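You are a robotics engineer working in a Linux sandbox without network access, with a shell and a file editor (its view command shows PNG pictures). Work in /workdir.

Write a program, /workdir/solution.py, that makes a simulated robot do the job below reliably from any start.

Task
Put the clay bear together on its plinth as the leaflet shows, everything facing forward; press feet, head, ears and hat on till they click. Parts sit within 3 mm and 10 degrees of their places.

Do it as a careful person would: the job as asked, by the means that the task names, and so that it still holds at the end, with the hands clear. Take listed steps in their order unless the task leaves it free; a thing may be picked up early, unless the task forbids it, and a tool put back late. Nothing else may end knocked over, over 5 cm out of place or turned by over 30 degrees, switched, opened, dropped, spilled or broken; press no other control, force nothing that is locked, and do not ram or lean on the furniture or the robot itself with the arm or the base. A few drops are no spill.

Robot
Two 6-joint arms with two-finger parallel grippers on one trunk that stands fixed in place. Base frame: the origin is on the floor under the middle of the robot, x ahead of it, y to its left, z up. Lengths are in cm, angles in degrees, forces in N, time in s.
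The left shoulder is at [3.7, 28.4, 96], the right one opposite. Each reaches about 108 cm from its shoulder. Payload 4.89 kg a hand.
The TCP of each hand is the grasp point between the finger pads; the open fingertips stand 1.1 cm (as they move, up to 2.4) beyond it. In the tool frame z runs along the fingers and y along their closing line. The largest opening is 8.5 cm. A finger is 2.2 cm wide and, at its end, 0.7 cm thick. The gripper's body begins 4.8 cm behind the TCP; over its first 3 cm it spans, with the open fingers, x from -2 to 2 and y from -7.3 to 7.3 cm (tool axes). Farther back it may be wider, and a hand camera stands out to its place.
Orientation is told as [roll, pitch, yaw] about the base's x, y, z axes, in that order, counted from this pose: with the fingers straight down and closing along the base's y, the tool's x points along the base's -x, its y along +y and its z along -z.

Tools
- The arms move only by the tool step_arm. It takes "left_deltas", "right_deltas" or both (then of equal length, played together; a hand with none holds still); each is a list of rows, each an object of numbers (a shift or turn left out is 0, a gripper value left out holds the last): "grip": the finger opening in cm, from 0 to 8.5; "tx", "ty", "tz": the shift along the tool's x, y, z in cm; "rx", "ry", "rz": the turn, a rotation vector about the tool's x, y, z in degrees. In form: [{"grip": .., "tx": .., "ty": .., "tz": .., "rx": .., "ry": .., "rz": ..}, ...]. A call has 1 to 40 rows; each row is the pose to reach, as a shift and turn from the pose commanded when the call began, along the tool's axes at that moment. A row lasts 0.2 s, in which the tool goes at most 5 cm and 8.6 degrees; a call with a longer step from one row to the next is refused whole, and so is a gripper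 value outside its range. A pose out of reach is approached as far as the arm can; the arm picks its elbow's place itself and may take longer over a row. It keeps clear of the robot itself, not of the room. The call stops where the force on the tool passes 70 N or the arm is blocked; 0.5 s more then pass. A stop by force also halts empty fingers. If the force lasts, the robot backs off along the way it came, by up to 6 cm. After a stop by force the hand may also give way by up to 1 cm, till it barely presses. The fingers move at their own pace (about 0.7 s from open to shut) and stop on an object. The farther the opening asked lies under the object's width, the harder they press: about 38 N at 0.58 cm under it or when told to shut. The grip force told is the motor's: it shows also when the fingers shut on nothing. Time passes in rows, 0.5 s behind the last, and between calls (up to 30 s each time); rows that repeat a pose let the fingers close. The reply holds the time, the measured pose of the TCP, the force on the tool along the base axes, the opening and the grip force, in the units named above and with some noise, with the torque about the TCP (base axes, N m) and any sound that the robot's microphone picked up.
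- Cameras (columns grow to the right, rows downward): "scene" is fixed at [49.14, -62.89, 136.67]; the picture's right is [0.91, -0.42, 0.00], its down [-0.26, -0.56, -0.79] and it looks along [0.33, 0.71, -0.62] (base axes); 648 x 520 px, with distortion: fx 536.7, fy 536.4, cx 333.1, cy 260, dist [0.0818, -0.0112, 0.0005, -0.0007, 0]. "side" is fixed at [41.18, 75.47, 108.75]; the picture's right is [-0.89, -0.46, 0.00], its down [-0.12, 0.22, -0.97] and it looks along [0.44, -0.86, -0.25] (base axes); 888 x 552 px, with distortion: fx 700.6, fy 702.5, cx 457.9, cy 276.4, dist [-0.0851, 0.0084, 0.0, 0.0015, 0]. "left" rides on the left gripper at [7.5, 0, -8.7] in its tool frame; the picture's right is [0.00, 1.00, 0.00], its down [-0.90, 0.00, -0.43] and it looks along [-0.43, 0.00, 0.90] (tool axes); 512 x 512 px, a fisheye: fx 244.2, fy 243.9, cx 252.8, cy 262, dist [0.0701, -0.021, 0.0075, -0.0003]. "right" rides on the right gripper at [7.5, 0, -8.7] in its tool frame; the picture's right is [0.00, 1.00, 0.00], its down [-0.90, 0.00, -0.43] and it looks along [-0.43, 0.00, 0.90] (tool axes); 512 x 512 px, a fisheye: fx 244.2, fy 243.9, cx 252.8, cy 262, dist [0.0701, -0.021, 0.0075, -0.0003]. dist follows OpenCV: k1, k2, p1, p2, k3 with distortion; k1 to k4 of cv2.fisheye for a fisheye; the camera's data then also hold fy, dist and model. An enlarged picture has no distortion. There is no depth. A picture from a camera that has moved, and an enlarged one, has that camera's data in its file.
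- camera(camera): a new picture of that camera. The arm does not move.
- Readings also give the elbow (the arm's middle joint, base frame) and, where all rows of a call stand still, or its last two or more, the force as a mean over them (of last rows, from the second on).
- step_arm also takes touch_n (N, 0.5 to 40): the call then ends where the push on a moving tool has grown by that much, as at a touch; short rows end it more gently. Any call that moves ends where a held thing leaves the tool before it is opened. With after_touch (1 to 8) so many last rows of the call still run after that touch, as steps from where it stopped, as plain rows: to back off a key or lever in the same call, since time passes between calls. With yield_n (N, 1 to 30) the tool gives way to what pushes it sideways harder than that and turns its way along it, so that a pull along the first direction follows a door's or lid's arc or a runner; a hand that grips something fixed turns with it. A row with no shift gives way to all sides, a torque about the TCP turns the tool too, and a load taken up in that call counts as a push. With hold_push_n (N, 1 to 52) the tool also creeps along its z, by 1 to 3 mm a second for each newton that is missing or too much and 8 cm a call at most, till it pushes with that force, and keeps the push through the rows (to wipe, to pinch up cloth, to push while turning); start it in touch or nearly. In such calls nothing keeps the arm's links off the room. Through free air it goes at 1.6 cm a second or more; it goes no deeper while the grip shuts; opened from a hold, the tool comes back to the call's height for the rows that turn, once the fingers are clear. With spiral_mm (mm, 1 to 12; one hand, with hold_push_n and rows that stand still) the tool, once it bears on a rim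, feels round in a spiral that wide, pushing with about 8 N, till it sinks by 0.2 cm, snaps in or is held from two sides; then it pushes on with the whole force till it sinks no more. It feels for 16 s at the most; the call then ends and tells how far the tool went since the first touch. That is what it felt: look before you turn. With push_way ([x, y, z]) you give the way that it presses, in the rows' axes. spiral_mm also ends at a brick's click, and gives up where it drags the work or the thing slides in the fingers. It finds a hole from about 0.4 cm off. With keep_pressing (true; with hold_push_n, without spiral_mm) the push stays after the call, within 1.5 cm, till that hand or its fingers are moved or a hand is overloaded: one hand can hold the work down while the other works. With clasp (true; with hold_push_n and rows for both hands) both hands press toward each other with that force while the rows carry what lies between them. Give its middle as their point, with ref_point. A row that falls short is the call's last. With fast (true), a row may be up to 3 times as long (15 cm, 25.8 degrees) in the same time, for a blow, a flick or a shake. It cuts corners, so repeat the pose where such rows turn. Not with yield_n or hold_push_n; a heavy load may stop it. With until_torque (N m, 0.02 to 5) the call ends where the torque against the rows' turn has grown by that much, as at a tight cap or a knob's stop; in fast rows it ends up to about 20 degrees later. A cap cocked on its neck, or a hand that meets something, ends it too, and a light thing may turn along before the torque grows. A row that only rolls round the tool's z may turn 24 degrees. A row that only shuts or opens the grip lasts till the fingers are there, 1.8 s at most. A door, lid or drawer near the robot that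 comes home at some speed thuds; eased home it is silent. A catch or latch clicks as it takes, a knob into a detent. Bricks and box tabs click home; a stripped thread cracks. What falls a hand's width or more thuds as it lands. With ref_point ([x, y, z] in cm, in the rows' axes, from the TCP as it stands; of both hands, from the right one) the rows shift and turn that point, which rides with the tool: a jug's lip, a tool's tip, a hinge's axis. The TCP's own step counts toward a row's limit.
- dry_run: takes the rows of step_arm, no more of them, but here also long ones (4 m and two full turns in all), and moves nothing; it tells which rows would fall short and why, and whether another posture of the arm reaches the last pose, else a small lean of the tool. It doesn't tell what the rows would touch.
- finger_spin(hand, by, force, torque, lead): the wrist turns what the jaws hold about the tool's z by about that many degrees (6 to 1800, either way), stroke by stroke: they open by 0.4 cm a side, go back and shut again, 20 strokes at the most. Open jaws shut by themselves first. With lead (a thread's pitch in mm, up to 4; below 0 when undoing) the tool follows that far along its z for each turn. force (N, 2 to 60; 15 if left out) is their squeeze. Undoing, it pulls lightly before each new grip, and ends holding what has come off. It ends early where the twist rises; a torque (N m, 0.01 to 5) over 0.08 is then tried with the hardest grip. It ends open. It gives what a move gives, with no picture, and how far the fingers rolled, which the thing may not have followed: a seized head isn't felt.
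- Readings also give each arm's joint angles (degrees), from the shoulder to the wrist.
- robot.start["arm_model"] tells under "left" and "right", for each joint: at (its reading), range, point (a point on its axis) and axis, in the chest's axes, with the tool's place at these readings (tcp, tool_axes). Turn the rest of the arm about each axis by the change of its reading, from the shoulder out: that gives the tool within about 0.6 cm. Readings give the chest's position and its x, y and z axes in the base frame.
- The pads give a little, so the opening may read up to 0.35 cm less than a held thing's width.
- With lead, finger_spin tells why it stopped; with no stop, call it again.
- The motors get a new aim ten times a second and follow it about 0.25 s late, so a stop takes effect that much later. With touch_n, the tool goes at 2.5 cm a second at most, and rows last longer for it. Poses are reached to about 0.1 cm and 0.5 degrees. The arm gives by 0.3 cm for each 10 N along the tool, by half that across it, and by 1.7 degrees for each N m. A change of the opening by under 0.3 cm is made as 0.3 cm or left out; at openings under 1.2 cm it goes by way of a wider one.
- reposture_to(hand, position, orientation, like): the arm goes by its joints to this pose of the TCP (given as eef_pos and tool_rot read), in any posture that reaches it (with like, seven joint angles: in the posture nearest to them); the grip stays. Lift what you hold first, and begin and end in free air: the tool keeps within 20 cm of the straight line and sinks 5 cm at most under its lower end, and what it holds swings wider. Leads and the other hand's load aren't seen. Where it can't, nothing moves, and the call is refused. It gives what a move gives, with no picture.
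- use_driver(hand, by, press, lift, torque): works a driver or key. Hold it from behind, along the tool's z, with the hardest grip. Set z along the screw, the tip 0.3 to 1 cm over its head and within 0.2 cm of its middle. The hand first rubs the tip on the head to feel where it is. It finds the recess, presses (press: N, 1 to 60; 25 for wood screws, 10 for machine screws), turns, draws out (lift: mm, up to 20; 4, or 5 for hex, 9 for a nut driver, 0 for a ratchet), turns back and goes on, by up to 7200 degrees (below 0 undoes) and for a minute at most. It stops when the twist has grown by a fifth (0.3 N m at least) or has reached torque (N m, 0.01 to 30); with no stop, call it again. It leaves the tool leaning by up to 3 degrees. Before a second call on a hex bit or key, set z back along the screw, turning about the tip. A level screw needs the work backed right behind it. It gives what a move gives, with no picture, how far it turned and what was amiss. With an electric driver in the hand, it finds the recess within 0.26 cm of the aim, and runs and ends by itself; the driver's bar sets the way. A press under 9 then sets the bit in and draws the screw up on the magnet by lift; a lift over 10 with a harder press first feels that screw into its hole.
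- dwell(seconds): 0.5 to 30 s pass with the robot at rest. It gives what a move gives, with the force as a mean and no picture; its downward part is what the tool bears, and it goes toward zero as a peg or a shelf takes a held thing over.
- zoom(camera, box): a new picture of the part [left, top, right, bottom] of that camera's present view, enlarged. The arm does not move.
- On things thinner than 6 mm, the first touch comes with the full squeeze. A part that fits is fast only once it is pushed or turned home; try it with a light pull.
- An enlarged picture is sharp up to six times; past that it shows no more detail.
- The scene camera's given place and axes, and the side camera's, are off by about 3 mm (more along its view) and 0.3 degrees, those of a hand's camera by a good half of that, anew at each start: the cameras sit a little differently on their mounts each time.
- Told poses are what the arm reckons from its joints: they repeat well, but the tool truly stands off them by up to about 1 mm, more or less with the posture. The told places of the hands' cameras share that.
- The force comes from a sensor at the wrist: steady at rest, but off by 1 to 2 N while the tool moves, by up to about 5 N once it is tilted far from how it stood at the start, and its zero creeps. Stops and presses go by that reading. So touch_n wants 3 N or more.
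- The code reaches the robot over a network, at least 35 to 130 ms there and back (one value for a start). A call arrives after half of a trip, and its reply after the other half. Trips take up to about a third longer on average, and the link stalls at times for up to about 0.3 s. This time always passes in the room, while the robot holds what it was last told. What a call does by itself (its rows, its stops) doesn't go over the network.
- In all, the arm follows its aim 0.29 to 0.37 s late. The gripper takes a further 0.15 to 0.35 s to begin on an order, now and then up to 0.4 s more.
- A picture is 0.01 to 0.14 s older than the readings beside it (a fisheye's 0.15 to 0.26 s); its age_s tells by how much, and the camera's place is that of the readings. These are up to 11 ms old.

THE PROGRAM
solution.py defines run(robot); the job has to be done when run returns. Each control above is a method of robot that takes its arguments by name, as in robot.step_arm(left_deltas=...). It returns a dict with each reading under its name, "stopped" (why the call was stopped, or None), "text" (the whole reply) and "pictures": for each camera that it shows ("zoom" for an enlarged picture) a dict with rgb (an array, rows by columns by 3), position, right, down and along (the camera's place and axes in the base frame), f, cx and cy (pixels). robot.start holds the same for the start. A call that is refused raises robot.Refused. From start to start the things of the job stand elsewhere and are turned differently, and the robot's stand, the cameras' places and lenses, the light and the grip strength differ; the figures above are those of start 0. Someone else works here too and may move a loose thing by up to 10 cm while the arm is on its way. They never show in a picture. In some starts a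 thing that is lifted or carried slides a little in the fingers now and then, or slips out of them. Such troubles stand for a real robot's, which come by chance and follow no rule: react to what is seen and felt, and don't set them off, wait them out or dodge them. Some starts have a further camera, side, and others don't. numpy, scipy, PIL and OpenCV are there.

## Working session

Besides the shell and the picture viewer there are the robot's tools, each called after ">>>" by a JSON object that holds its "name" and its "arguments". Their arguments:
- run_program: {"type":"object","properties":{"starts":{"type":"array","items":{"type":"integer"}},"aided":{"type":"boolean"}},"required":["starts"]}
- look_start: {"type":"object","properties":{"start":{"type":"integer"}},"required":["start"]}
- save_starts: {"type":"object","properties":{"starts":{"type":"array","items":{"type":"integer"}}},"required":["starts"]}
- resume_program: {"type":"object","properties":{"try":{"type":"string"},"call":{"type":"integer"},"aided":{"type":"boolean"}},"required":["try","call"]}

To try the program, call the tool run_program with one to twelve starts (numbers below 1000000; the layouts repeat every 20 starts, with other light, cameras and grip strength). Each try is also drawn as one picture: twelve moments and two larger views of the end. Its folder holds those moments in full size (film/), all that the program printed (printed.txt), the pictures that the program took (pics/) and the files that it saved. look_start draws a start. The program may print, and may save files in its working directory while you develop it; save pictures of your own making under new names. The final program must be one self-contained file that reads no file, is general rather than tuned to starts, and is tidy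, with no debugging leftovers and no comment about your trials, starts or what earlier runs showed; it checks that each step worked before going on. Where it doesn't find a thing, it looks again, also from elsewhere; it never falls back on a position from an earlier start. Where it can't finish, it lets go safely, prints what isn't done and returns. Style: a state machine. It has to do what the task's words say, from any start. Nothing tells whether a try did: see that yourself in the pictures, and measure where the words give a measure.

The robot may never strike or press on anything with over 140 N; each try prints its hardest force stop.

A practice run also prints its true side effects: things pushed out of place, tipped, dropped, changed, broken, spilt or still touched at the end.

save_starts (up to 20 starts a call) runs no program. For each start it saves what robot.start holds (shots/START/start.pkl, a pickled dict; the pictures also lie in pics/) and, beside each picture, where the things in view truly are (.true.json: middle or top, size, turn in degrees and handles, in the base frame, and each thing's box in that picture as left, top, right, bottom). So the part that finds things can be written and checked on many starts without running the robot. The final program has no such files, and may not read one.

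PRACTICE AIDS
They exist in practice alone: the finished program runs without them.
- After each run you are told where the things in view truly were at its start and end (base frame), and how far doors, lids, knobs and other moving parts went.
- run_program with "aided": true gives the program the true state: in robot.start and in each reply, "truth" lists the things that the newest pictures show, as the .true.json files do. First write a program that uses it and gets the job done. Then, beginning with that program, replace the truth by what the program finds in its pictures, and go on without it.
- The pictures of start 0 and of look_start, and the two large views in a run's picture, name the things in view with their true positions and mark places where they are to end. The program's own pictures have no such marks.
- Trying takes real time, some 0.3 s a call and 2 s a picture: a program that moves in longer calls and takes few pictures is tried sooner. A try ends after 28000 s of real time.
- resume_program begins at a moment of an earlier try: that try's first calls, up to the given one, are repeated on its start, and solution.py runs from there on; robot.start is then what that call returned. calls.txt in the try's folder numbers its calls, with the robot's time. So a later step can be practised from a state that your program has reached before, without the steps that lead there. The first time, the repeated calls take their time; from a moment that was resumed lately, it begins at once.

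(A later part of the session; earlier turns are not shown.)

>>> {"name": "run_program", "arguments": {"starts": [1000,1001,1002,1003,1004,1005,1006,1007,1008,1009], "aided": false}}

```text
start 1000: the program ran to its end; ended at 672 s after 340 calls; force stops 0; side effects: none; picture: runs/018_start1000/film.png
truly, at the start (base frame, cm): bear body middle [80.2, 14.4, 76.3], turned -111.0 degrees; bear arm middle [72.7, 25.1, 75.5], turned -171.0 degrees; bear arm middle [91.6, 31.2, 75.5], turned 45.0 degrees; bow collar middle [88.0, -15.6, 74.0], turned 78.0 degrees; bear foot middle [87.6, 9.9, 74.5], turned 87.0 degrees; bear foot middle [93.4, 12.0, 74.5], turned -166.0 degrees; bear head middle [75.5, -20.0, 76.1], turned -110.0 degrees; bear ear middle [70.9, -3.7, 74.2], turned 140.0 degrees; bear ear middle [66.5, -28.4, 74.2], turned 178.0 degrees; party hat middle [82.7, -25.0, 74.2], turned -67.0 degrees
truly, at the end (base frame, cm): bear body middle [82.3, -4.0, 78.1], turned -90.0 degrees; bear arm middle [82.3, -0.5, 78.5], turned -91.0 degrees; bear arm middle [82.3, -7.4, 78.5], turned -90.0 degrees; bow collar middle [81.9, -4.0, 81.3], turned -90.0 degrees; bear foot middle [78.0, -6.2, 76.3], turned -90.0 degrees; bear foot middle [78.0, -1.8, 76.3], turned -90.0 degrees; bear head middle [82.3, -4.0, 84.4], turned -89.0 degrees; bear ear middle [82.3, -1.9, 87.4], turned -89.0 degrees; bear ear middle [82.3, -6.1, 87.4], turned -90.0 degrees; party hat middle [82.3, -3.9, 88.2], turned -76.0 degrees; heart blank middle [69.7, -47.0, 73.9], turned -90.0 degrees; bear blank middle [69.9, -55.0, 73.9], turned -90.0 degrees
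the left foot is on
the right foot is on
the body is on
the right arm is on
align: no free way for the left hand
the left arm is on
grasp: the fingers did not shut on the collar
the collar is on
the head is on
the left ear is on
the right ear is on
the hat is on
The bear is put together.

start 1001: the program ran to its end; ended at 675 s after 296 calls; force stops 0; side effects: none; picture: runs/018_start1001/film.png
truly, at the start (base frame, cm): bear body middle [57.1, 15.8, 76.3], turned -59.0 degrees; bear arm middle [66.5, 25.9, 75.5], turned -74.0 degrees; bear arm middle [79.3, 4.1, 75.5], turned -55.0 degrees; bow collar middle [49.2, -1.3, 74.0], turned 64.0 degrees; bear foot middle [53.0, -18.7, 74.5], turned -121.0 degrees; bear foot middle [47.0, 7.3, 74.5], turned -110.0 degrees; bear head middle [73.8, -29.0, 76.1], turned -147.0 degrees; bear ear middle [67.8, 7.2, 74.2], turned -69.0 degrees; bear ear middle [65.1, -20.1, 74.2], turned 52.0 degrees; party hat middle [51.4, -9.3, 74.2], turned 150.0 degrees; anvil pad middle [66.3, -51.0, 74.1], turned -90.0 degrees; heart blank middle [54.7, -47.0, 73.9], turned -90.0 degrees; bear blank middle [54.9, -55.0, 73.9], turned -90.0 degrees; die plate middle [77.8, -62.5, 74.2], turned -90.0 degrees; star blank middle [55.0, -63.0, 73.9], turned -90.0 degrees; round plinth middle [66.8, -4.0, 78.7], turned -90.0 degrees
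truly, at the end (base frame, cm): bear body middle [67.3, -4.0, 78.1], turned -89.0 degrees; bear arm middle [67.2, -0.5, 78.5], turned -90.0 degrees; bear arm middle [67.3, -7.5, 78.5], turned 90.0 degrees; bow collar middle [66.8, -4.0, 81.3], turned -90.0 degrees; bear foot middle [63.0, -6.2, 76.3], turned -90.0 degrees; bear foot middle [63.0, -1.8, 76.3], turned -90.0 degrees; bear head middle [67.3, -4.0, 84.4], turned -90.0 degrees; bear ear middle [67.3, -1.8, 87.4], turned -89.0 degrees; bear ear middle [67.2, -6.0, 87.4], turned -90.0 degrees; party hat middle [67.3, -3.9, 88.2], turned -109.0 degrees; heart blank middle [54.7, -47.0, 73.9], turned -90.0 degrees; bear blank middle [54.9, -55.0, 73.9], turned -90.0 degrees; star blank middle [55.0, -63.0, 73.9], turned -90.0 degrees; anvil pad middle [66.3, -51.0, 74.1], turned -90.0 degrees
the right foot is on
the left foot is on
the body is on
the right arm is on
the left arm is on
the collar is on
the head is on
the left ear is on
the right ear is on
the hat is on
The bear is put together.

start 1002: the program ran to its end; ended at 610 s after 298 calls; force stops 0; side effects: none; picture: runs/018_start1002/film.png
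truly, at the start (base frame, cm): bear body middle [72.1, 15.3, 76.3], turned 160.0 degrees; bear arm middle [65.9, -2.0, 75.5], turned -17.0 degrees; bear arm middle [90.5, 18.8, 75.5], turned 141.0 degrees; bow collar middle [77.5, -17.8, 74.0], turned 143.0 degrees; bear foot middle [74.0, 22.9, 74.5], turned 163.0 degrees; bear foot middle [92.7, 23.7, 74.5], turned 76.0 degrees; bear head middle [66.6, -29.3, 76.1], turned -101.0 degrees; bear ear middle [70.1, -21.2, 74.2], turned -176.0 degrees; bear ear middle [63.8, 11.1, 74.2], turned -102.0 degrees; party hat middle [71.3, -9.1, 74.2], turned 12.0 degrees; heart blank middle [69.7, -42.0, 73.9], turned -90.0 degrees; bear blank middle [69.9, -50.0, 73.9], turned -90.0 degrees; round plinth middle [81.8, 1.0, 78.7], turned -90.0 degrees; anvil pad middle [81.3, -46.0, 74.1], turned -90.0 degrees; star blank middle [70.0, -58.0, 73.9], turned -90.0 degrees
truly, at the end (base frame, cm): bear body middle [82.3, 1.0, 78.1], turned -90.0 degrees; bear arm middle [82.3, 4.5, 78.5], turned -91.0 degrees; bear arm middle [82.3, -2.5, 78.5], turned 91.0 degrees; bow collar middle [81.9, 1.0, 81.3], turned -90.0 degrees; bear foot middle [78.1, 3.2, 76.3], turned -91.0 degrees; bear foot middle [78.0, -1.2, 76.3], turned -92.0 degrees; bear head middle [82.4, 1.0, 84.4], turned -89.0 degrees; bear ear middle [82.4, -1.1, 87.4], turned -87.0 degrees; bear ear middle [82.3, 3.1, 87.4], turned -90.0 degrees; party hat middle [82.4, 1.0, 88.2], turned -96.0 degrees; heart blank middle [69.7, -42.0, 73.9], turned -90.0 degrees; bear blank middle [69.9, -50.0, 73.9], turned -90.0 degrees
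the right foot is on
the left foot is on
the body is on
the right arm is on
the left arm is on
the collar is on
the head is on
the left ear is on
the right ear is on
the hat is on
The bear is put together.

start 1003: the program ran to its end; ended at 581 s after 274 calls; force stops 0; side effects: none; picture: runs/018_start1003/film.png
truly, at the start (base frame, cm): bear body middle [70.1, 16.6, 76.3], turned 144.0 degrees; bear arm middle [59.4, -9.4, 75.5], turned -162.0 degrees; bear arm middle [55.0, 28.4, 75.5], turned 172.0 degrees; bow collar middle [54.6, -26.3, 74.0], turned 36.0 degrees; bear foot middle [72.4, 35.6, 74.5], turned -178.0 degrees; bear foot middle [55.7, 18.8, 74.5], turned -174.0 degrees; bear head middle [75.2, -19.9, 76.1], turned -96.0 degrees; bear ear middle [67.9, -10.6, 74.2], turned -107.0 degrees; bear ear middle [75.9, -12.2, 74.2], turned -66.0 degrees; party hat middle [62.4, -29.8, 74.2], turned 10.0 degrees; round plinth middle [71.8, 1.0, 78.7], turned -90.0 degrees; heart blank middle [59.7, -42.0, 73.9], turned -90.0 degrees
truly, at the end (base frame, cm): bear body middle [72.2, 1.1, 78.1], turned -89.0 degrees; bear arm middle [72.3, -2.4, 78.5], turned -89.0 degrees; bear arm middle [72.2, 4.6, 78.5], turned 90.0 degrees; bow collar middle [71.8, 1.1, 81.3], turned -89.0 degrees; bear foot middle [67.9, 3.2, 76.3], turned -89.0 degrees; bear foot middle [68.0, -1.2, 76.3], turned -90.0 degrees; bear head middle [72.3, 1.1, 84.4], turned -88.0 degrees; bear ear middle [72.2, 3.2, 87.4], turned -88.0 degrees; bear ear middle [72.3, -1.0, 87.4], turned -91.0 degrees; party hat middle [72.3, 1.1, 88.2], turned -102.0 degrees; heart blank middle [59.7, -42.0, 73.9], turned -90.0 degrees; bear blank middle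 [59.9, -50.0, 73.9], turned -90.0 degrees; star blank middle [60.0, -58.0, 73.9], turned -90.0 degrees; anvil pad middle [71.3, -46.0, 74.1], turned -90.0 degrees
the right foot is on
the left foot is on
the body is on
the right arm is on
the left arm is on
the collar is on
the head is on
the left ear is on
the right ear is on
the hat is on
The bear is put together.

start 1004: the program ran to its end; ended at 654 s after 328 calls; force stops 0; side effects: none; picture: runs/018_start1004/film.png
truly, at the start (base frame, cm): bear body middle [78.7, 18.5, 76.3], turned -30.0 degrees; bear arm middle [59.1, 10.7, 75.5], turned 45.0 degrees; bear arm middle [54.3, 0.2, 75.5], turned -158.0 degrees; bow collar middle [68.9, -38.3, 74.0], turned 36.0 degrees; bear foot middle [65.4, 30.5, 74.5], turned 178.0 degrees; bear foot middle [69.0, 16.4, 74.5], turned -128.0 degrees; bear head middle [84.4, -0.6, 76.1], turned -79.0 degrees; bear ear middle [55.0, -22.3, 74.2], turned -169.0 degrees; bear ear middle [82.6, -17.5, 74.2], turned 62.0 degrees; party hat middle [60.8, -29.8, 74.2], turned 167.0 degrees; round plinth middle [71.8, -4.0, 78.7], turned -90.0 degrees; heart blank middle [59.7, -47.0, 73.9], turned -90.0 degrees
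truly, at the end (base frame, cm): bear body middle [72.4, -4.1, 78.1], turned -90.0 degrees; bear arm middle [72.3, -7.6, 78.5], turned 89.0 degrees; bear arm middle [72.4, -0.6, 78.5], turned -89.0 degrees; bow collar middle [71.9, -4.1, 81.3], turned -90.0 degrees; bear foot middle [68.1, -6.3, 76.3], turned -90.0 degrees; bear foot middle [68.1, -1.9, 76.3], turned -90.0 degrees; bear head middle [72.4, -4.1, 84.4], turned -90.0 degrees; bear ear middle [72.4, -6.1, 87.4], turned -90.0 degrees; bear ear middle [72.4, -1.9, 87.4], turned -88.0 degrees; party hat middle [72.4, -4.0, 88.2], turned -103.0 degrees; heart blank middle [59.7, -47.0, 73.9], turned -90.0 degrees; bear blank middle [59.9, -55.0, 73.9], turned -90.0 degrees; star blank middle [60.0, -63.0, 73.9], turned -90.0 degrees; anvil pad middle [71.3, -51.0, 74.1], turned -90.0 degrees
the right foot is on
the left foot is on
grasp: the body has slipped
the body is on
the right arm is 8.9 mm short and 2 degrees off
the right arm is on
the left arm is on
the collar is on
the head is on
the left ear is on
the right ear is on
the hat is on
The bear is put together.

start 1005: the program ran to its end; ended at 636 s after 286 calls; force stops 0; side effects: none; picture: runs/018_start1005/film.png
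truly, at the start (base frame, cm): bear body middle [66.6, -1.9, 76.3], turned 119.0 degrees; bear arm middle [82.6, 32.0, 75.5], turned 74.0 degrees; bear arm middle [71.4, 14.5, 75.5], turned 28.0 degrees; bow collar middle [93.5, 15.8, 74.0], turned 8.0 degrees; bear foot middle [66.2, 27.2, 74.5], turned 11.0 degrees; bear foot middle [77.8, 20.3, 74.5], turned 31.0 degrees; bear head middle [82.3, -15.9, 76.1], turned 169.0 degrees; bear ear middle [93.2, -1.9, 74.2], turned -78.0 degrees; bear ear middle [68.0, -17.1, 74.2], turned 69.0 degrees; party hat middle [83.8, -6.1, 74.2], turned -94.0 degrees; heart blank middle [69.7, -37.0, 73.9], turned -90.0 degrees; bear blank middle [69.9, -45.0, 73.9], turned -90.0 degrees
truly, at the end (base frame, cm): bear body middle [82.2, 5.9, 78.1], turned -89.0 degrees; bear arm middle [82.3, 2.5, 78.5], turned -91.0 degrees; bear arm middle [82.2, 9.4, 78.5], turned 90.0 degrees; bow collar middle [81.8, 6.0, 81.3], turned -90.0 degrees; bear foot middle [77.9, 8.2, 76.3], turned -89.0 degrees; bear foot middle [77.9, 3.8, 76.3], turned -90.0 degrees; bear head middle [82.2, 6.0, 84.4], turned -90.0 degrees; bear ear middle [82.2, 8.1, 87.4], turned -89.0 degrees; bear ear middle [82.2, 3.9, 87.4], turned -92.0 degrees; party hat middle [82.2, 6.0, 88.2], turned -65.0 degrees; bear blank middle [69.9, -45.0, 73.9], turned -90.0 degrees; heart blank middle [69.7, -37.0, 73.9], turned -90.0 degrees; star blank middle [70.0, -53.0, 73.9], turned -90.0 degrees
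the left foot is on
the right foot is on
the body is on
the left arm is on
the right arm is on
the collar is on
the head is on
the left ear is on
the right ear is on
the hat is on
The bear is put together.

start 1006: the program ran to its end; ended at 633 s after 309 calls; force stops 0; side effects: none; picture: runs/018_start1006/film.png
truly, at the start (base frame, cm): bear body middle [72.5, 13.9, 76.3], turned 12.0 degrees; bear arm middle [63.3, 13.6, 75.5], turned -169.0 degrees; bear arm middle [83.9, 22.3, 75.5], turned 1.0 degrees; bow collar middle [77.7, -17.0, 74.0], turned -20.0 degrees; bear foot middle [67.7, 23.7, 74.5], turned -150.0 degrees; bear foot middle [59.2, -2.6, 74.5], turned -44.0 degrees; bear head middle [82.7, 9.8, 76.1], turned 72.0 degrees; bear ear middle [58.7, -7.7, 74.2], turned 93.0 degrees; bear ear middle [68.8, -22.0, 74.2], turned -61.0 degrees; party hat middle [80.1, -33.9, 74.2], turned 101.0 degrees; round plinth middle [76.8, -4.0, 78.7], turned -90.0 degrees; heart blank middle [64.7, -47.0, 73.9], turned -90.0 degrees
truly, at the end (base frame, cm): bear body middle [77.3, -3.9, 78.1], turned -90.0 degrees; bear arm middle [77.2, -0.4, 78.5], turned 90.0 degrees; bear arm middle [77.3, -7.5, 78.5], turned 90.0 degrees; bow collar middle [76.8, -4.0, 81.3], turned -90.0 degrees; bear foot middle [72.9, -1.8, 76.3], turned -91.0 degrees; bear foot middle [73.0, -6.2, 76.3], turned -90.0 degrees; bear head middle [77.2, -3.9, 84.4], turned -89.0 degrees; bear ear middle [77.2, -1.8, 87.4], turned -87.0 degrees; bear ear middle [77.3, -6.0, 87.4], turned -87.0 degrees; party hat middle [77.2, -3.9, 88.2], turned -70.0 degrees; heart blank middle [64.7, -47.0, 73.9], turned -90.0 degrees; bear blank middle [64.9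, -55.0, 73.9], turned -90.0 degrees
the right foot is on
grasp: the fingers did not shut on the foot
the left foot is on
the body is on
the right arm is on
the left arm is on
the collar is on
the head is on
the left ear is on
the right ear is on
the hat is on
The bear is put together.

start 1007: the program ran to its end; ended at 616 s after 282 calls; force stops 0; side effects: none; picture: runs/018_start1007/film.png
truly, at the start (base frame, cm): bear body middle [69.1, 0.5, 76.3], turned 81.0 degrees; bear arm middle [93.5, 6.6, 75.5], turned 179.0 degrees; bear arm middle [74.4, 16.8, 75.5], turned 161.0 degrees; bow collar middle [74.3, 29.7, 74.0], turned -100.0 degrees; bear foot middle [85.5, 18.8, 74.5], turned 117.0 degrees; bear foot middle [84.6, 32.9, 74.5], turned 70.0 degrees; bear head middle [70.2, -10.2, 76.1], turned 138.0 degrees; bear ear middle [72.8, -27.3, 74.2], turned -81.0 degrees; bear ear middle [85.4, -3.6, 74.2], turned -22.0 degrees; party hat middle [91.7, -8.3, 74.2], turned -136.0 degrees; heart blank middle [69.7, -37.0, 73.9], turned -90.0 degrees; round plinth middle [81.8, 6.0, 78.7], turned -90.0 degrees; bear blank middle [69.9, -45.0, 73.9], turned -90.0 degrees
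truly, at the end (base frame, cm): bear body middle [82.3, 6.0, 78.1], turned -89.0 degrees; bear arm middle [82.2, 9.5, 78.5], turned 90.0 degrees; bear arm middle [82.3, 2.5, 78.5], turned -89.0 degrees; bow collar middle [81.8, 6.0, 81.3], turned -90.0 degrees; bear foot middle [78.0, 3.8, 76.3], turned -90.0 degrees; bear foot middle [78.0, 8.2, 76.3], turned -89.0 degrees; bear head middle [82.3, 6.1, 84.4], turned -90.0 degrees; bear ear middle [82.3, 4.0, 87.4], turned -89.0 degrees; bear ear middle [82.3, 8.2, 87.4], turned -89.0 degrees; party hat middle [82.3, 6.1, 88.2], turned -75.0 degrees; bear blank middle [69.9, -45.0, 73.9], turned -90.0 degrees; heart blank middle [69.7, -37.0, 73.9], turned -90.0 degrees; star blank middle [70.0, -53.0, 73.9], turned -90.0 degrees
the left foot is on
the right foot is on
the body is on
the left arm is on
the right arm is on
the collar is on
the head is on
the right ear is on
the left ear is on
the hat is on
The bear is put together.

start 1008: the program ran to its end; ended at 671 s after 301 calls; force stops 0; side effects: none; picture: runs/018_start1008/film.png
truly, at the start (base frame, cm): bear body middle [60.5, 6.9, 76.3], turned -96.0 degrees; bear arm middle [90.1, -0.1, 75.5], turned -69.0 degrees; bear arm middle [75.1, 6.5, 75.5], turned -14.0 degrees; bow collar middle [71.6, -42.8, 74.0], turned 18.0 degrees; bear foot middle [99.4, 15.0, 74.5], turned 159.0 degrees; bear foot middle [82.2, 9.2, 74.5], turned 11.0 degrees; bear head middle [79.5, -29.0, 76.1], turned 124.0 degrees; bear ear middle [84.0, -43.7, 74.2], turned 84.0 degrees; bear ear middle [60.5, -13.2, 74.2], turned -115.0 degrees; party hat middle [89.1, -7.3, 74.2], turned -13.0 degrees; heart blank middle [64.7, -52.0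, 73.9], turned -90.0 degrees; bear blank middle [64.9, -60.0, 73.9], turned -90.0 degrees; round plinth middle [76.8, -9.0, 78.7], turned -90.0 degrees; anvil pad middle [76.3, -56.0, 74.1], turned -90.0 degrees
truly, at the end (base frame, cm): bear body middle [77.2, -9.0, 78.1], turned -89.0 degrees; bear arm middle [77.2, -5.5, 78.5], turned -90.0 degrees; bear arm middle [77.3, -12.5, 78.5], turned -89.0 degrees; bow collar middle [76.8, -9.0, 81.3], turned -90.0 degrees; bear foot middle [72.9, -11.2, 76.3], turned -90.0 degrees; bear foot middle [72.9, -6.8, 76.3], turned -91.0 degrees; bear head middle [77.2, -9.0, 84.4], turned -89.0 degrees; bear ear middle [77.2, -6.9, 87.4], turned -88.0 degrees; bear ear middle [77.2, -11.1, 87.4], turned -90.0 degrees; party hat middle [77.2, -9.0, 88.2], turned -79.0 degrees; heart blank middle [64.7, -52.0, 73.9], turned -90.0 degrees; bear blank middle [64.9, -60.0, 73.9], turned -90.0 degrees
the right foot is on
the left foot is on
the body is on
the left arm is on
the right arm is on
the collar is on
the head is on
the left ear is on
the right ear is on
the hat is on
The bear is put together.

start 1009: the program ran to its end; ended at 632 s after 283 calls; force stops 0; side effects: none; picture: runs/018_start1009/film.png
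truly, at the start (base frame, cm): bear body middle [55.1, 21.4, 76.3], turned -153.0 degrees; bear arm middle [59.8, 33.0, 75.5], turned -49.0 degrees; bear arm middle [69.9, 23.1, 75.5], turned 143.0 degrees; bow collar middle [50.4, -20.1, 74.0], turned 131.0 degrees; bear foot middle [79.4, 17.8, 74.5], turned 75.0 degrees; bear foot middle [55.8, 5.9, 74.5], turned 24.0 degrees; bear head middle [61.5, -14.7, 76.1], turned 103.0 degrees; bear ear middle [55.1, -3.3, 74.2], turned -36.0 degrees; bear ear middle [54.1, -28.1, 74.2], turned 3.0 degrees; party hat middle [63.5, -28.6, 74.2], turned 180.0 degrees; leaflet middle [86.9, -7.8, 86.8], turned -87.0 degrees; round plinth middle [66.8, 1.0, 78.7], turned -90.0 degrees; heart blank middle [54.7, -42.0, 73.9], turned -90.0 degrees; anvil pad middle [66.3, -46.0, 74.1], turned -90.0 degrees; bear blank middle [54.9, -50.0, 73.9], turned -90.0 degrees
truly, at the end (base frame, cm): bear body middle [67.3, 1.0, 78.1], turned -90.0 degrees; bear arm middle [67.3, -2.5, 78.5], turned 89.0 degrees; bear arm middle [67.3, 4.5, 78.5], turned -91.0 degrees; bow collar middle [66.9, 1.0, 81.3], turned -90.0 degrees; bear foot middle [63.0, -1.2, 76.3], turned -91.0 degrees; bear foot middle [63.0, 3.2, 76.3], turned -90.0 degrees; bear head middle [67.3, 1.0, 84.4], turned -90.0 degrees; bear ear middle [67.3, 3.1, 87.4], turned -89.0 degrees; bear ear middle [67.3, -1.1, 87.4], turned -91.0 degrees; party hat middle [67.3, 1.0, 88.2], turned -105.0 degrees; heart blank middle [54.7, -42.0, 73.9], turned -90.0 degrees; bear blank middle [54.9, -50.0, 73.9], turned -90.0 degrees; star blank middle [55.0, -58.0, 73.9], turned -90.0 degrees; anvil pad middle [66.3, -46.0, 74.1], turned -90.0 degrees
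the right foot is on
the left foot is on
the body is on
the right arm is on
the left arm is on
the collar is on
the head is on
the left ear is on
the right ear is on
the hat is on
The bear is put together.
```

View /workdir/runs/018_start1006/film.png

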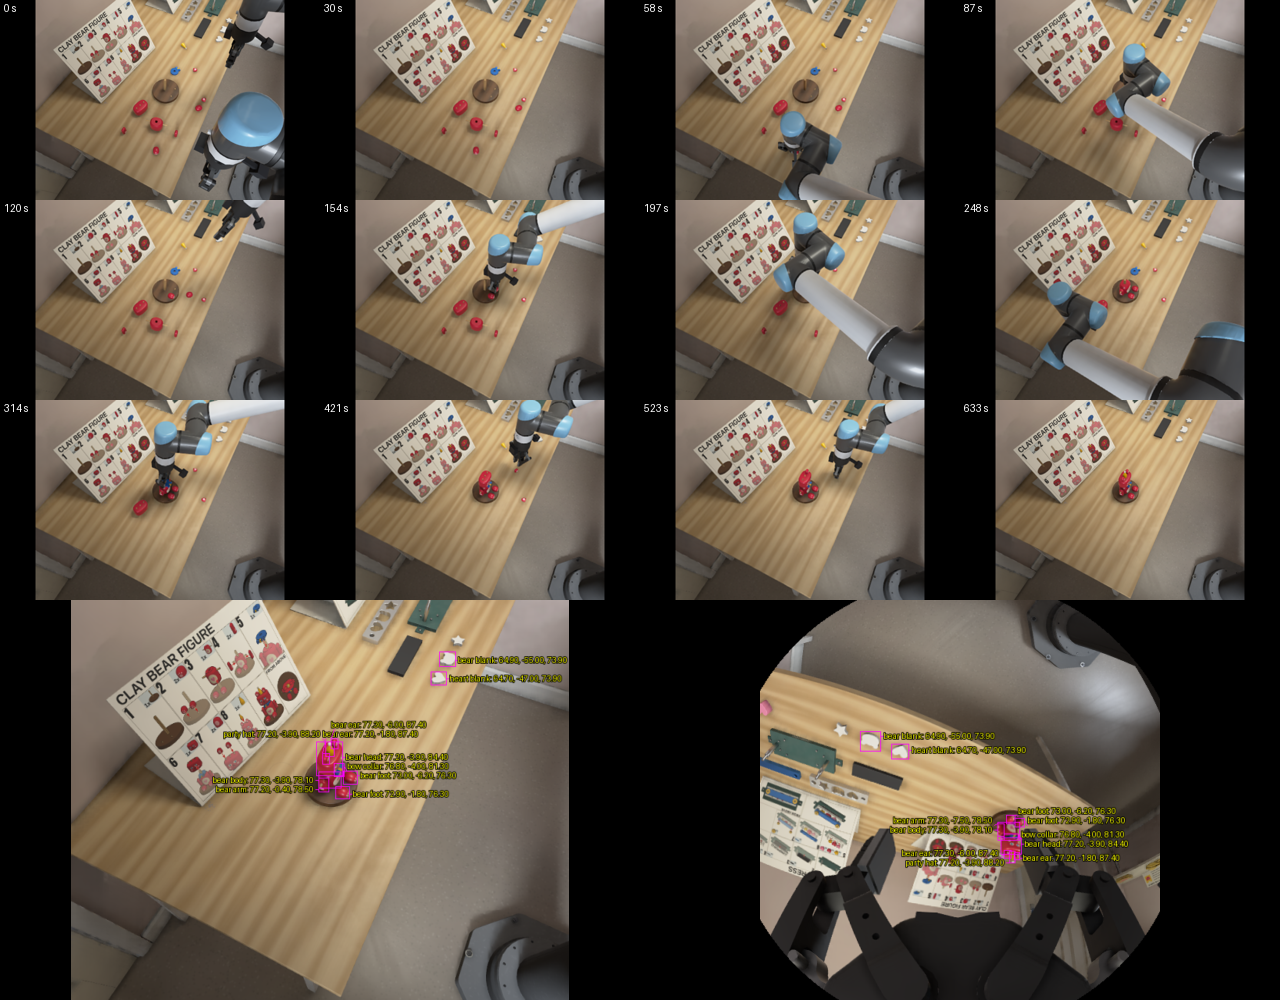

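```bash
cd /workdir; ls runs/018_start1006 runs/018_start1006/film; ls runs/018_start1006/pics | wc -l; ls runs/018_start1006/pics | tail -8; grep -n -i -E "arm" src/b_*.py | head -30; ls src
```

```text
runs/018_start1006:
calls.txt
film
film.png
pics
printed.txt
solution.py

runs/018_start1006/film:
00_0s.png
01_30s.png
02_58s.png
03_87s.png
04_120s.png
05_154s.png
06_197s.png
07_248s.png
08_314s.png
09_421s.png
10_523s.png
11_633s.png
256
341_zoom.json
341_zoom.png
346_zoom.json
346_zoom.png
348_zoom.json
348_zoom.png
352_zoom.json
352_zoom.png
115:ARM_HOLE_Z, ARM_HALF = 2.8, 0.7
145:    arm = Shape([limb], [patch(limb, s * X, 0, 0.91, 0.6, 0.57) for s in (-1, 1)]
146:                + [patch(limb, s * X, 0, ARM_HOLE_Z, 0.355, 0.355, painted=False) for s in (-1, 1)])
174:    return dict(plinth=plinth, foot=foot, body=body, arm=arm, collar=collar, head=head, ear=ear, hat=hat,
254:            + [Slot(side + " arm", "arm", "body", (s * BODY_SIDE, 0, DOWEL_Z), -s * X, DOWEL_END - BODY_SIDE,
255:                    False, (-s * ARM_HALF, 0, ARM_HOLE_Z)) for side, s in sides]
263:COLOURS = dict(foot="red", body="red", arm="red", head="red", ear="red", collar="blue", hat="yellow")
268:RESTS = dict(foot=(-Z, Z, X, -X, Y, -Y), body=(-Z, Z, Y, -Y), arm=(-Z, X, Y), head=(-Z, Y, -Y, X, -X, Z),
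272:STEADY = dict(foot=(-Z, X, -X), body=(-Z, Y, -Y), arm=(-Z, X), head=(-Z, Y, -Y), ear=(-Z, -Y), collar=(-Z,),
278:SYMMETRIES["arm"] = [np.eye(4), HALF_TURN]
284:             arm=[(Y, 2.25, (1.8, 2.3, 2.8)), (X, 1.4, (1.8, 2.3, 2.8))],
a_geometry.py
b_shapes.py
c_robot_model.py
d_vision.py
e_finding.py
f_hand.py
g_room.py
h_planner.py
i_job.py
```

>>> {"name": "run_program", "arguments": {"starts": [1010,1011,1012,1013,1014,1015,1016,1017,1018,1019], "aided": false}}

```text
start 1010: the program ran to its end; ended at 604 s after 287 calls; force stops 0; side effects: none; picture: runs/019_start1010/film.png
truly, at the start (base frame, cm): bear body middle [63.6, 10.3, 76.3], turned -19.0 degrees; bear arm middle [90.1, 18.6, 75.5], turned 40.0 degrees; bear arm middle [74.4, 19.3, 75.5], turned 6.0 degrees; bow collar middle [69.0, -29.1, 74.0], turned 144.0 degrees; bear foot middle [54.7, 11.1, 74.5], turned -49.0 degrees; bear foot middle [72.3, 8.2, 74.5], turned 17.0 degrees; bear head middle [65.6, -16.5, 76.1], turned -111.0 degrees; bear ear middle [61.7, -24.9, 74.2], turned 145.0 degrees; bear ear middle [58.6, 0.6, 74.2], turned 157.0 degrees; party hat middle [78.8, -43.9, 74.2], turned 134.0 degrees; leaflet middle [91.7, -12.2, 86.8], turned -84.0 degrees; heart blank middle [59.7, -47.0, 73.9], turned -90.0 degrees; anvil pad middle [71.3, -51.0, 74.1], turned -90.0 degrees; round plinth middle [71.8, -4.0, 78.7], turned -90.0 degrees; bear blank middle [59.9, -55.0, 73.9], turned -90.0 degrees
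truly, at the end (base frame, cm): bear body middle [72.4, -3.9, 78.1], turned -91.0 degrees; bear arm middle [72.3, -7.4, 78.5], turned -91.0 degrees; bear arm middle [72.4, -0.4, 78.5], turned -90.0 degrees; bow collar middle [71.9, -4.0, 81.3], turned -90.0 degrees; bear foot middle [68.0, -1.7, 76.3], turned -91.0 degrees; bear foot middle [68.0, -6.1, 76.3], turned -91.0 degrees; bear head middle [72.3, -4.0, 84.4], turned -89.0 degrees; bear ear middle [72.3, -6.0, 87.4], turned -90.0 degrees; bear ear middle [72.3, -1.8, 87.4], turned -88.0 degrees; party hat middle [72.3, -3.9, 88.2], turned -74.0 degrees; heart blank middle [59.7, -47.0, 73.9], turned -90.0 degrees; bear blank middle [59.9, -55.0, 73.9], turned -90.0 degrees; star blank middle [60.0, -63.0, 73.9], turned -90.0 degrees; anvil pad middle [71.3, -51.0, 74.1], turned -90.0 degrees
the right foot is on
the left foot is on
the body is on
the right arm is on
the left arm is on
the collar is on
the head is on
the left ear is on
the right ear is on
the hat is on
The bear is put together.

start 1011: the program ran to its end; ended at 605 s after 282 calls; force stops 0; side effects: none; picture: runs/019_start1011/film.png
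truly, at the start (base frame, cm): bear body middle [72.5, 24.7, 76.3], turned 111.0 degrees; bear arm middle [55.9, 16.2, 75.5], turned 98.0 degrees; bear arm middle [71.8, 33.7, 75.5], turned -90.0 degrees; bow collar middle [69.3, -11.9, 74.0], turned -105.0 degrees; bear foot middle [76.7, -5.5, 74.5], turned 0.0 degrees; bear foot middle [83.4, 36.0, 74.5], turned -149.0 degrees; bear head middle [60.6, -16.8, 76.1], turned -178.0 degrees; bear ear middle [63.0, 19.1, 74.2], turned -174.0 degrees; bear ear middle [80.9, -5.7, 74.2], turned 174.0 degrees; party hat middle [57.0, 9.0, 74.2], turned -124.0 degrees; heart blank middle [59.7, -32.0, 73.9], turned -90.0 degrees; anvil pad middle [71.3, -36.0, 74.1], turned -90.0 degrees; bear blank middle [59.9, -40.0, 73.9], turned -90.0 degrees; round plinth middle [71.8, 11.0, 78.7], turned -90.0 degrees; star blank middle [60.0, -48.0, 73.9], turned -90.0 degrees
truly, at the end (base frame, cm): bear body middle [72.2, 11.0, 78.1], turned -90.0 degrees; bear arm middle [72.2, 7.5, 78.5], turned 91.0 degrees; bear arm middle [72.2, 14.7, 78.5], turned 90.0 degrees; bow collar middle [71.7, 11.0, 81.3], turned -90.0 degrees; bear foot middle [67.9, 13.2, 76.3], turned -90.0 degrees; bear foot middle [67.9, 8.8, 76.3], turned -90.0 degrees; bear head middle [72.2, 11.0, 84.4], turned -89.0 degrees; bear ear middle [72.3, 8.9, 87.4], turned -90.0 degrees; bear ear middle [72.2, 13.1, 87.4], turned -88.0 degrees; party hat middle [72.3, 11.0, 88.2], turned -82.0 degrees; bear blank middle [59.9, -40.0, 73.9], turned -90.0 degrees; star blank middle [60.0, -48.0, 73.9], turned -90.0 degrees; heart blank middle [59.7, -32.0, 73.9], turned -90.0 degrees; anvil pad middle [71.3, -36.0, 74.1], turned -90.0 degrees
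the left foot is on
the right foot is on
the body is on
the left arm is on
the right arm is on
the collar is on
the head is on
the left ear is on
the right ear is on
the hat is on
The bear is put together.

start 1012: the program ran to its end; ended at 560 s after 271 calls; force stops 0; side effects: none; picture: runs/019_start1012/film.png
truly, at the start (base frame, cm): bear body middle [74.0, 13.4, 76.3], turned -46.0 degrees; bear arm middle [56.4, 0.6, 75.5], turned 128.0 degrees; bear arm middle [72.1, 4.0, 75.5], turned -160.0 degrees; bow collar middle [72.6, -26.0, 74.0], turned -136.0 degrees; bear foot middle [61.2, 1.5, 74.5], turned -93.0 degrees; bear foot middle [59.5, -10.4, 74.5], turned -19.0 degrees; bear head middle [55.2, -26.0, 76.1], turned -160.0 degrees; bear ear middle [66.6, -43.5, 74.2], turned -117.0 degrees; bear ear middle [54.3, -13.7, 74.2], turned -143.0 degrees; party hat middle [63.8, -19.4, 74.2], turned 148.0 degrees; leaflet middle [93.8, -19.3, 86.8], turned -85.0 degrees; round plinth middle [71.8, -9.0, 78.7], turned -90.0 degrees; heart blank middle [59.7, -52.0, 73.9], turned -90.0 degrees; anvil pad middle [71.3, -56.0, 74.1], turned -90.0 degrees; bear blank middle [59.9, -60.0, 73.9], turned -90.0 degrees
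truly, at the end (base frame, cm): bear body middle [72.3, -9.0, 78.1], turned -90.0 degrees; bear arm middle [72.3, -5.5, 78.5], turned 90.0 degrees; bear arm middle [72.3, -12.5, 78.5], turned -90.0 degrees; bow collar middle [71.9, -9.0, 81.3], turned -89.0 degrees; bear foot middle [68.0, -6.8, 76.3], turned -89.0 degrees; bear foot middle [68.0, -11.2, 76.3], turned -91.0 degrees; bear head middle [72.3, -9.0, 84.4], turned -90.0 degrees; bear ear middle [72.3, -11.1, 87.4], turned -91.0 degrees; bear ear middle [72.3, -6.9, 87.4], turned -90.0 degrees; party hat middle [72.3, -9.0, 88.2], turned -74.0 degrees; heart blank middle [59.7, -52.0, 73.9], turned -90.0 degrees; bear blank middle [59.9, -60.0, 73.9], turned -90.0 degrees
the left foot is on
the right foot is on
the body is on
the right arm is on
the left arm is on
the collar is on
the head is on
the left ear is on
the right ear is on
the hat is on
The bear is put together.

start 1013: the program ran to its end; ended at 622 s after 288 calls; force stops 0; side effects: none; picture: runs/019_start1013/film.png
truly, at the start (base frame, cm): bear body middle [78.0, 22.0, 76.3], turned 58.0 degrees; bear arm middle [64.8, 31.7, 75.5], turned 29.0 degrees; bear arm middle [89.7, 29.4, 75.5], turned 23.0 degrees; bow collar middle [61.1, -24.2, 74.0], turned 154.0 degrees; bear foot middle [56.8, 10.8, 74.5], turned 94.0 degrees; bear foot middle [75.0, 38.2, 74.5], turned 146.0 degrees; bear head middle [59.9, -0.5, 76.1], turned 179.0 degrees; bear ear middle [83.3, 3.5, 74.2], turned 155.0 degrees; bear ear middle [66.8, -16.5, 74.2], turned -22.0 degrees; party hat middle [80.4, -6.6, 74.2], turned 101.0 degrees; heart blank middle [59.7, -37.0, 73.9], turned -90.0 degrees; bear blank middle [59.9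, -45.0, 73.9], turned -90.0 degrees; anvil pad middle [71.3, -41.0, 74.1], turned -90.0 degrees
truly, at the end (base frame, cm): bear body middle [72.3, 6.0, 78.1], turned -91.0 degrees; bear arm middle [72.2, 2.5, 78.5], turned -91.0 degrees; bear arm middle [72.3, 9.5, 78.5], turned -91.0 degrees; bow collar middle [71.8, 6.0, 81.3], turned -91.0 degrees; bear foot middle [68.0, 8.3, 76.3], turned -91.0 degrees; bear foot middle [67.9, 3.9, 76.3], turned -91.0 degrees; bear head middle [72.3, 6.0, 84.4], turned -91.0 degrees; bear ear middle [72.3, 8.2, 87.4], turned -90.0 degrees; bear ear middle [72.3, 4.0, 87.4], turned -91.0 degrees; party hat middle [72.3, 6.1, 88.2], turned -95.0 degrees; bear blank middle [59.9, -45.0, 73.9], turned -90.0 degrees; heart blank middle [59.7, -37.0, 73.9], turned -90.0 degrees; star blank middle [60.0, -53.0, 73.9], turned -90.0 degrees; anvil pad middle [71.3, -41.0, 74.1], turned -90.0 degrees
the left foot is on
the right foot is on
the body is on
the left arm is on
the right arm is on
the collar is on
the head is on
the left ear is on
the right ear is on
the hat is on
The bear is put together.

start 1014: the program ran to its end; ended at 708 s after 329 calls; force stops 0; side effects: none; picture: runs/019_start1014/film.png
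truly, at the start (base frame, cm): bear body middle [80.7, 14.8, 76.3], turned 101.0 degrees; bear arm middle [70.2, 6.2, 75.5], turned -8.0 degrees; bear arm middle [77.9, 23.8, 75.5], turned -57.0 degrees; bow collar middle [70.4, -7.8, 74.0], turned 59.0 degrees; bear foot middle [65.8, 27.9, 74.5], turned 82.0 degrees; bear foot middle [84.8, 23.1, 74.5], turned 102.0 degrees; bear head middle [67.2, -31.8, 76.1], turned 36.0 degrees; bear ear middle [74.3, 6.2, 74.2], turned -4.0 degrees; bear ear middle [93.7, -26.4, 74.2], turned 14.0 degrees; party hat middle [68.0, -17.7, 74.2], turned 143.0 degrees; heart blank middle [69.7, -47.0, 73.9], turned -90.0 degrees; anvil pad middle [81.3, -51.0, 74.1], turned -90.0 degrees; bear blank middle [69.9, -55.0, 73.9], turned -90.0 degrees; round plinth middle [81.8, -4.0, 78.7], turned -90.0 degrees
truly, at the end (base frame, cm): bear body middle [82.2, -4.0, 78.1], turned -89.0 degrees; bear arm middle [82.3, -7.5, 78.5], turned 91.0 degrees; bear arm middle [82.2, -0.5, 78.5], turned -90.0 degrees; bow collar middle [81.8, -4.0, 81.3], turned -89.0 degrees; bear foot middle [77.9, -1.8, 76.3], turned -90.0 degrees; bear foot middle [77.9, -6.2, 76.3], turned -90.0 degrees; bear head middle [82.2, -4.0, 84.4], turned -89.0 degrees; bear ear middle [82.2, -1.9, 87.4], turned -87.0 degrees; bear ear middle [82.3, -6.1, 87.4], turned -89.0 degrees; party hat middle [82.3, -4.0, 88.2], turned -109.0 degrees; heart blank middle [69.7, -47.0, 73.9], turned -90.0 degrees; bear blank middle [69.9, -55.0, 73.9], turned -90.0 degrees
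the left foot is on
the right foot is on
the body is on
the right arm is on
the left arm is on
the collar is on
align: the head has slipped
the head is on
the right ear is on
choose: no way to take the ear
the left ear is on
the hat is on
The bear is put together.

start 1015: the program ran to its end; ended at 608 s after 281 calls; force stops 0; side effects: none; picture: runs/019_start1015/film.png
truly, at the start (base frame, cm): bear body middle [84.9, 28.1, 76.3], turned 67.0 degrees; bear arm middle [85.7, -4.3, 75.5], turned -136.0 degrees; bear arm middle [65.7, 8.8, 75.5], turned -131.0 degrees; bow collar middle [77.9, -19.0, 74.0], turned 48.0 degrees; bear foot middle [60.2, 7.9, 74.5], turned 56.0 degrees; bear foot middle [72.0, 19.5, 74.5], turned 109.0 degrees; bear head middle [57.7, -7.5, 76.1], turned 132.0 degrees; bear ear middle [60.2, -16.9, 74.2], turned -75.0 degrees; bear ear middle [69.8, -30.4, 74.2], turned 142.0 degrees; party hat middle [66.2, -21.4, 74.2], turned 104.0 degrees; heart blank middle [59.7, -47.0, 73.9], turned -90.0 degrees; round plinth middle [71.8, -4.0, 78.7], turned -90.0 degrees; anvil pad middle [71.3, -51.0, 74.1], turned -90.0 degrees; bear blank middle [59.9, -55.0, 73.9], turned -90.0 degrees
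truly, at the end (base frame, cm): bear body middle [72.3, -3.9, 78.1], turned -89.0 degrees; bear arm middle [72.4, -7.4, 78.5], turned 90.0 degrees; bear arm middle [72.3, -0.4, 78.5], turned -90.0 degrees; bow collar middle [71.8, -4.0, 81.3], turned -89.0 degrees; bear foot middle [68.0, -6.2, 76.3], turned -91.0 degrees; bear foot middle [68.0, -1.8, 76.3], turned -90.0 degrees; bear head middle [72.3, -4.0, 84.4], turned -89.0 degrees; bear ear middle [72.3, -1.8, 87.4], turned -87.0 degrees; bear ear middle [72.3, -6.0, 87.4], turned -92.0 degrees; party hat middle [72.3, -3.9, 88.2], turned -102.0 degrees; heart blank middle [59.7, -47.0, 73.9], turned -90.0 degrees; bear blank middle [59.9, -55.0, 73.9], turned -90.0 degrees; star blank middle [60.0, -63.0, 73.9], turned -90.0 degrees; anvil pad middle [71.3, -51.0, 74.1], turned -90.0 degrees
the right foot is on
the left foot is on
the body is on
the right arm is on
the left arm is on
the collar is on
the head is on
the left ear is on
the right ear is on
the hat is on
The bear is put together.

start 1016: the program ran to its end; ended at 594 s after 283 calls; force stops 0; side effects: none; picture: runs/019_start1016/film.png
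truly, at the start (base frame, cm): bear body middle [63.7, 17.7, 76.3], turned -174.0 degrees; bear arm middle [70.4, 40.0, 75.5], turned -73.0 degrees; bear arm middle [56.3, 5.0, 75.5], turned 0.0 degrees; bow collar middle [50.1, 4.8, 74.0], turned 174.0 degrees; bear foot middle [66.3, -8.4, 74.5], turned -48.0 degrees; bear foot middle [62.6, 25.5, 74.5], turned -61.0 degrees; bear head middle [67.7, -18.7, 76.1], turned 46.0 degrees; bear ear middle [60.6, -18.6, 74.2], turned 69.0 degrees; bear ear middle [80.1, -3.0, 74.2], turned 110.0 degrees; party hat middle [75.1, -6.3, 74.2], turned 18.0 degrees; heart blank middle [54.7, -37.0, 73.9], turned -90.0 degrees; anvil pad middle [66.3, -41.0, 74.1], turned -90.0 degrees; round plinth middle [66.8, 6.0, 78.7], turned -90.0 degrees; bear blank middle [54.9, -45.0, 73.9], turned -90.0 degrees; star blank middle [55.0, -53.0, 73.9], turned -90.0 degrees
truly, at the end (base frame, cm): bear body middle [67.2, 6.0, 78.1], turned -90.0 degrees; bear arm middle [67.2, 9.5, 78.5], turned 89.0 degrees; bear arm middle [67.2, 2.5, 78.5], turned 90.0 degrees; bow collar middle [66.8, 6.0, 81.3], turned -90.0 degrees; bear foot middle [62.9, 3.8, 76.3], turned -90.0 degrees; bear foot middle [62.9, 8.2, 76.3], turned -91.0 degrees; bear head middle [67.2, 6.0, 84.4], turned -91.0 degrees; bear ear middle [67.2, 3.9, 87.4], turned -90.0 degrees; bear ear middle [67.2, 8.1, 87.4], turned -90.0 degrees; party hat middle [67.2, 6.0, 88.2], turned -79.0 degrees; bear blank middle [54.9, -45.0, 73.9], turned -90.0 degrees; heart blank middle [54.7, -37.0, 73.9], turned -90.0 degrees; star blank middle [55.0, -53.0, 73.9], turned -90.0 degrees; anvil pad middle [66.3, -41.0, 74.1], turned -90.0 degrees
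the left foot is on
the right foot is on
the body is on
the left arm is on
the right arm is on
the collar is on
the head is on
the left ear is on
the right ear is on
the hat is on
The bear is put together.

start 1017: the program ran to its end; ended at 636 s after 277 calls; force stops 0; side effects: none; picture: runs/019_start1017/film.png
truly, at the start (base frame, cm): bear body middle [84.9, 30.9, 76.3], turned 77.0 degrees; bear arm middle [75.6, 19.3, 75.5], turned -113.0 degrees; bear arm middle [81.8, 10.8, 75.5], turned -137.0 degrees; bow collar middle [88.8, -19.1, 74.0], turned -53.0 degrees; bear foot middle [87.4, 0.9, 74.5], turned -145.0 degrees; bear foot middle [63.7, 16.4, 74.5], turned -62.0 degrees; bear head middle [83.1, 19.1, 76.1], turned 155.0 degrees; bear ear middle [76.0, 13.8, 74.2], turned -39.0 degrees; bear ear middle [60.5, -4.2, 74.2], turned 76.0 degrees; party hat middle [80.2, -11.6, 74.2], turned -148.0 degrees; round plinth middle [76.8, 1.0, 78.7], turned -90.0 degrees; heart blank middle [64.7, -42.0, 73.9], turned -90.0 degrees
truly, at the end (base frame, cm): bear body middle [77.2, 1.0, 78.1], turned -92.0 degrees; bear arm middle [77.1, -2.5, 78.5], turned -91.0 degrees; bear arm middle [77.3, 4.5, 78.5], turned 89.0 degrees; bow collar middle [76.7, 1.0, 81.3], turned -90.0 degrees; bear foot middle [72.9, -1.2, 76.3], turned -90.0 degrees; bear foot middle [72.9, 3.2, 76.3], turned -90.0 degrees; bear head middle [77.2, 1.0, 84.4], turned -90.0 degrees; bear ear middle [77.2, 3.0, 87.4], turned -89.0 degrees; bear ear middle [77.2, -1.2, 87.4], turned -90.0 degrees; party hat middle [77.2, 0.9, 88.2], turned -77.0 degrees; heart blank middle [64.7, -42.0, 73.9], turned -90.0 degrees; bear blank middle [64.9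, -50.0, 73.9], turned -90.0 degrees; star blank middle [65.0, -58.0, 73.9], turned -90.0 degrees
the right foot is on
the left foot is on
the body is on
the right arm is on
the left arm is on
the collar is on
the head is on
the right ear is on
the left ear is on
the hat is on
The bear is put together.

start 1018: the program ran to its end; ended at 687 s after 295 calls; force stops 0; side effects: none; picture: runs/019_start1018/film.png
truly, at the start (base frame, cm): bear body middle [66.8, 2.6, 76.3], turned -23.0 degrees; bear arm middle [92.7, 3.7, 75.5], turned -112.0 degrees; bear arm middle [83.4, 5.2, 75.5], turned -134.0 degrees; bow collar middle [82.8, -24.0, 74.0], turned 125.0 degrees; bear foot middle [74.3, 15.5, 74.5], turned -142.0 degrees; bear foot middle [71.7, 22.7, 74.5], turned 157.0 degrees; bear head middle [87.7, 13.1, 76.1], turned 145.0 degrees; bear ear middle [81.6, -30.5, 74.2], turned -69.0 degrees; bear ear middle [84.0, -36.3, 74.2], turned -126.0 degrees; party hat middle [74.6, -19.2, 74.2], turned 110.0 degrees; heart blank middle [69.7, -47.0, 73.9], turned -90.0 degrees; bear blank middle [69.9, -55.0, 73.9], turned -90.0 degrees; anvil pad middle [81.3, -51.0, 74.1], turned -90.0 degrees; star blank middle [70.0, -63.0, 73.9], turned -90.0 degrees; round plinth middle [81.8, -4.0, 78.7], turned -90.0 degrees
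truly, at the end (base frame, cm): bear body middle [82.3, -3.9, 78.1], turned -89.0 degrees; bear arm middle [82.3, -7.5, 78.5], turned -89.0 degrees; bear arm middle [82.2, -0.5, 78.5], turned 91.0 degrees; bow collar middle [81.8, -4.0, 81.3], turned -90.0 degrees; bear foot middle [78.0, -6.2, 76.3], turned -90.0 degrees; bear foot middle [78.0, -1.8, 76.3], turned -90.0 degrees; bear head middle [82.3, -3.9, 84.4], turned -90.0 degrees; bear ear middle [82.3, -1.8, 87.4], turned -89.0 degrees; bear ear middle [82.3, -6.0, 87.4], turned -90.0 degrees; party hat middle [82.3, -3.9, 88.2], turned -41.0 degrees; heart blank middle [69.7, -47.0, 73.9], turned -90.0 degrees; bear blank middle [69.9, -55.0, 73.9], turned -90.0 degrees
the right foot is on
the left foot is on
the body is on
the right arm is on
the left arm is on
the collar is on
the head is on
the left ear is on
the right ear is on
the hat is on
The bear is put together.

start 1019: the program ran to its end; ended at 624 s after 287 calls; force stops 0; side effects: none; picture: runs/019_start1019/film.png
truly, at the start (base frame, cm): bear body middle [82.2, 10.1, 76.3], turned 95.0 degrees; bear arm middle [59.8, -3.9, 75.5], turned 129.0 degrees; bear arm middle [69.0, 15.3, 75.5], turned 6.0 degrees; bow collar middle [65.0, -15.8, 74.0], turned 23.0 degrees; bear foot middle [75.9, -15.1, 74.5], turned -59.0 degrees; bear foot middle [77.6, 21.7, 74.5], turned -51.0 degrees; bear head middle [60.8, -33.8, 76.1], turned 97.0 degrees; bear ear middle [58.1, 3.7, 74.2], turned -25.0 degrees; bear ear middle [85.4, -36.1, 74.2], turned 98.0 degrees; party hat middle [80.4, -30.9, 74.2], turned 90.0 degrees; heart blank middle [64.7, -47.0, 73.9], turned -90.0 degrees; bear blank middle [64.9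, -55.0, 73.9], turned -90.0 degrees; anvil pad middle [76.3, -51.0, 74.1], turned -90.0 degrees; star blank middle [65.0, -63.0, 73.9], turned -90.0 degrees; round plinth middle [76.8, -4.0, 78.7], turned -90.0 degrees
truly, at the end (base frame, cm): bear body middle [77.3, -3.9, 78.1], turned -88.0 degrees; bear arm middle [77.4, -7.4, 78.5], turned -88.0 degrees; bear arm middle [77.2, -0.4, 78.5], turned -89.0 degrees; bow collar middle [76.9, -3.9, 81.3], turned -89.0 degrees; bear foot middle [73.0, -6.2, 76.3], turned -90.0 degrees; bear foot middle [73.0, -1.8, 76.3], turned -89.0 degrees; bear head middle [77.3, -3.9, 84.4], turned -89.0 degrees; bear ear middle [77.3, -1.8, 87.4], turned -89.0 degrees; bear ear middle [77.4, -6.0, 87.4], turned -89.0 degrees; party hat middle [77.4, -3.9, 88.2], turned -95.0 degrees; heart blank middle [64.7, -47.0, 73.9], turned -90.0 degrees; bear blank middle [64.9, -55.0, 73.9], turned -90.0 degrees
the left foot is on
the right foot is on
the body is on
the right arm is on
the left arm is on
the collar is on
the head is on
the right ear is on
the left ear is on
the hat is on
The bear is put together.
```

```bash
cd /workdir; cat > dev/ends.py <<'E'
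import sys,glob,cv2,numpy as np
rows=[]
dirs=sorted(glob.glob(sys.argv[1]))
tiles=[]
for d in dirs:
    ps=sorted(glob.glob(d+'/pics/*.png'))
    im=cv2.imread(ps[-1]); im=cv2.resize(im,(300,300))
    cv2.putText(im,d.split('start')[-1],(5,20),0,0.6,(255,255,255),2)
    tiles.append(im)
while len(tiles)%5: tiles.append(np.zeros((300,300,3),np.uint8))
cv2.imwrite(sys.argv[2],np.vstack([np.hstack(tiles[i:i+5]) for i in range(0,len(tiles),5)]))
E
python3 dev/ends.py 'runs/018_*' dev/ends018.png; for d in runs/018_*; do echo $d $(grep -c -i click $d/calls.txt); done; tail -5 runs/018_start1000/calls.txt | cut -c1-250
```

```text
runs/018_start1000 0
runs/018_start1001 0
runs/018_start1002 0
runs/018_start1003 0
runs/018_start1004 0
runs/018_start1005 0
runs/018_start1006 0
runs/018_start1007 0
runs/018_start1008 0
runs/018_start1009 0
336 657.4 s step_arm
337 663.4 s step_arm
338 663.4 s zoom
339 670.3 s step_arm
340 671.7 s step_arm
```

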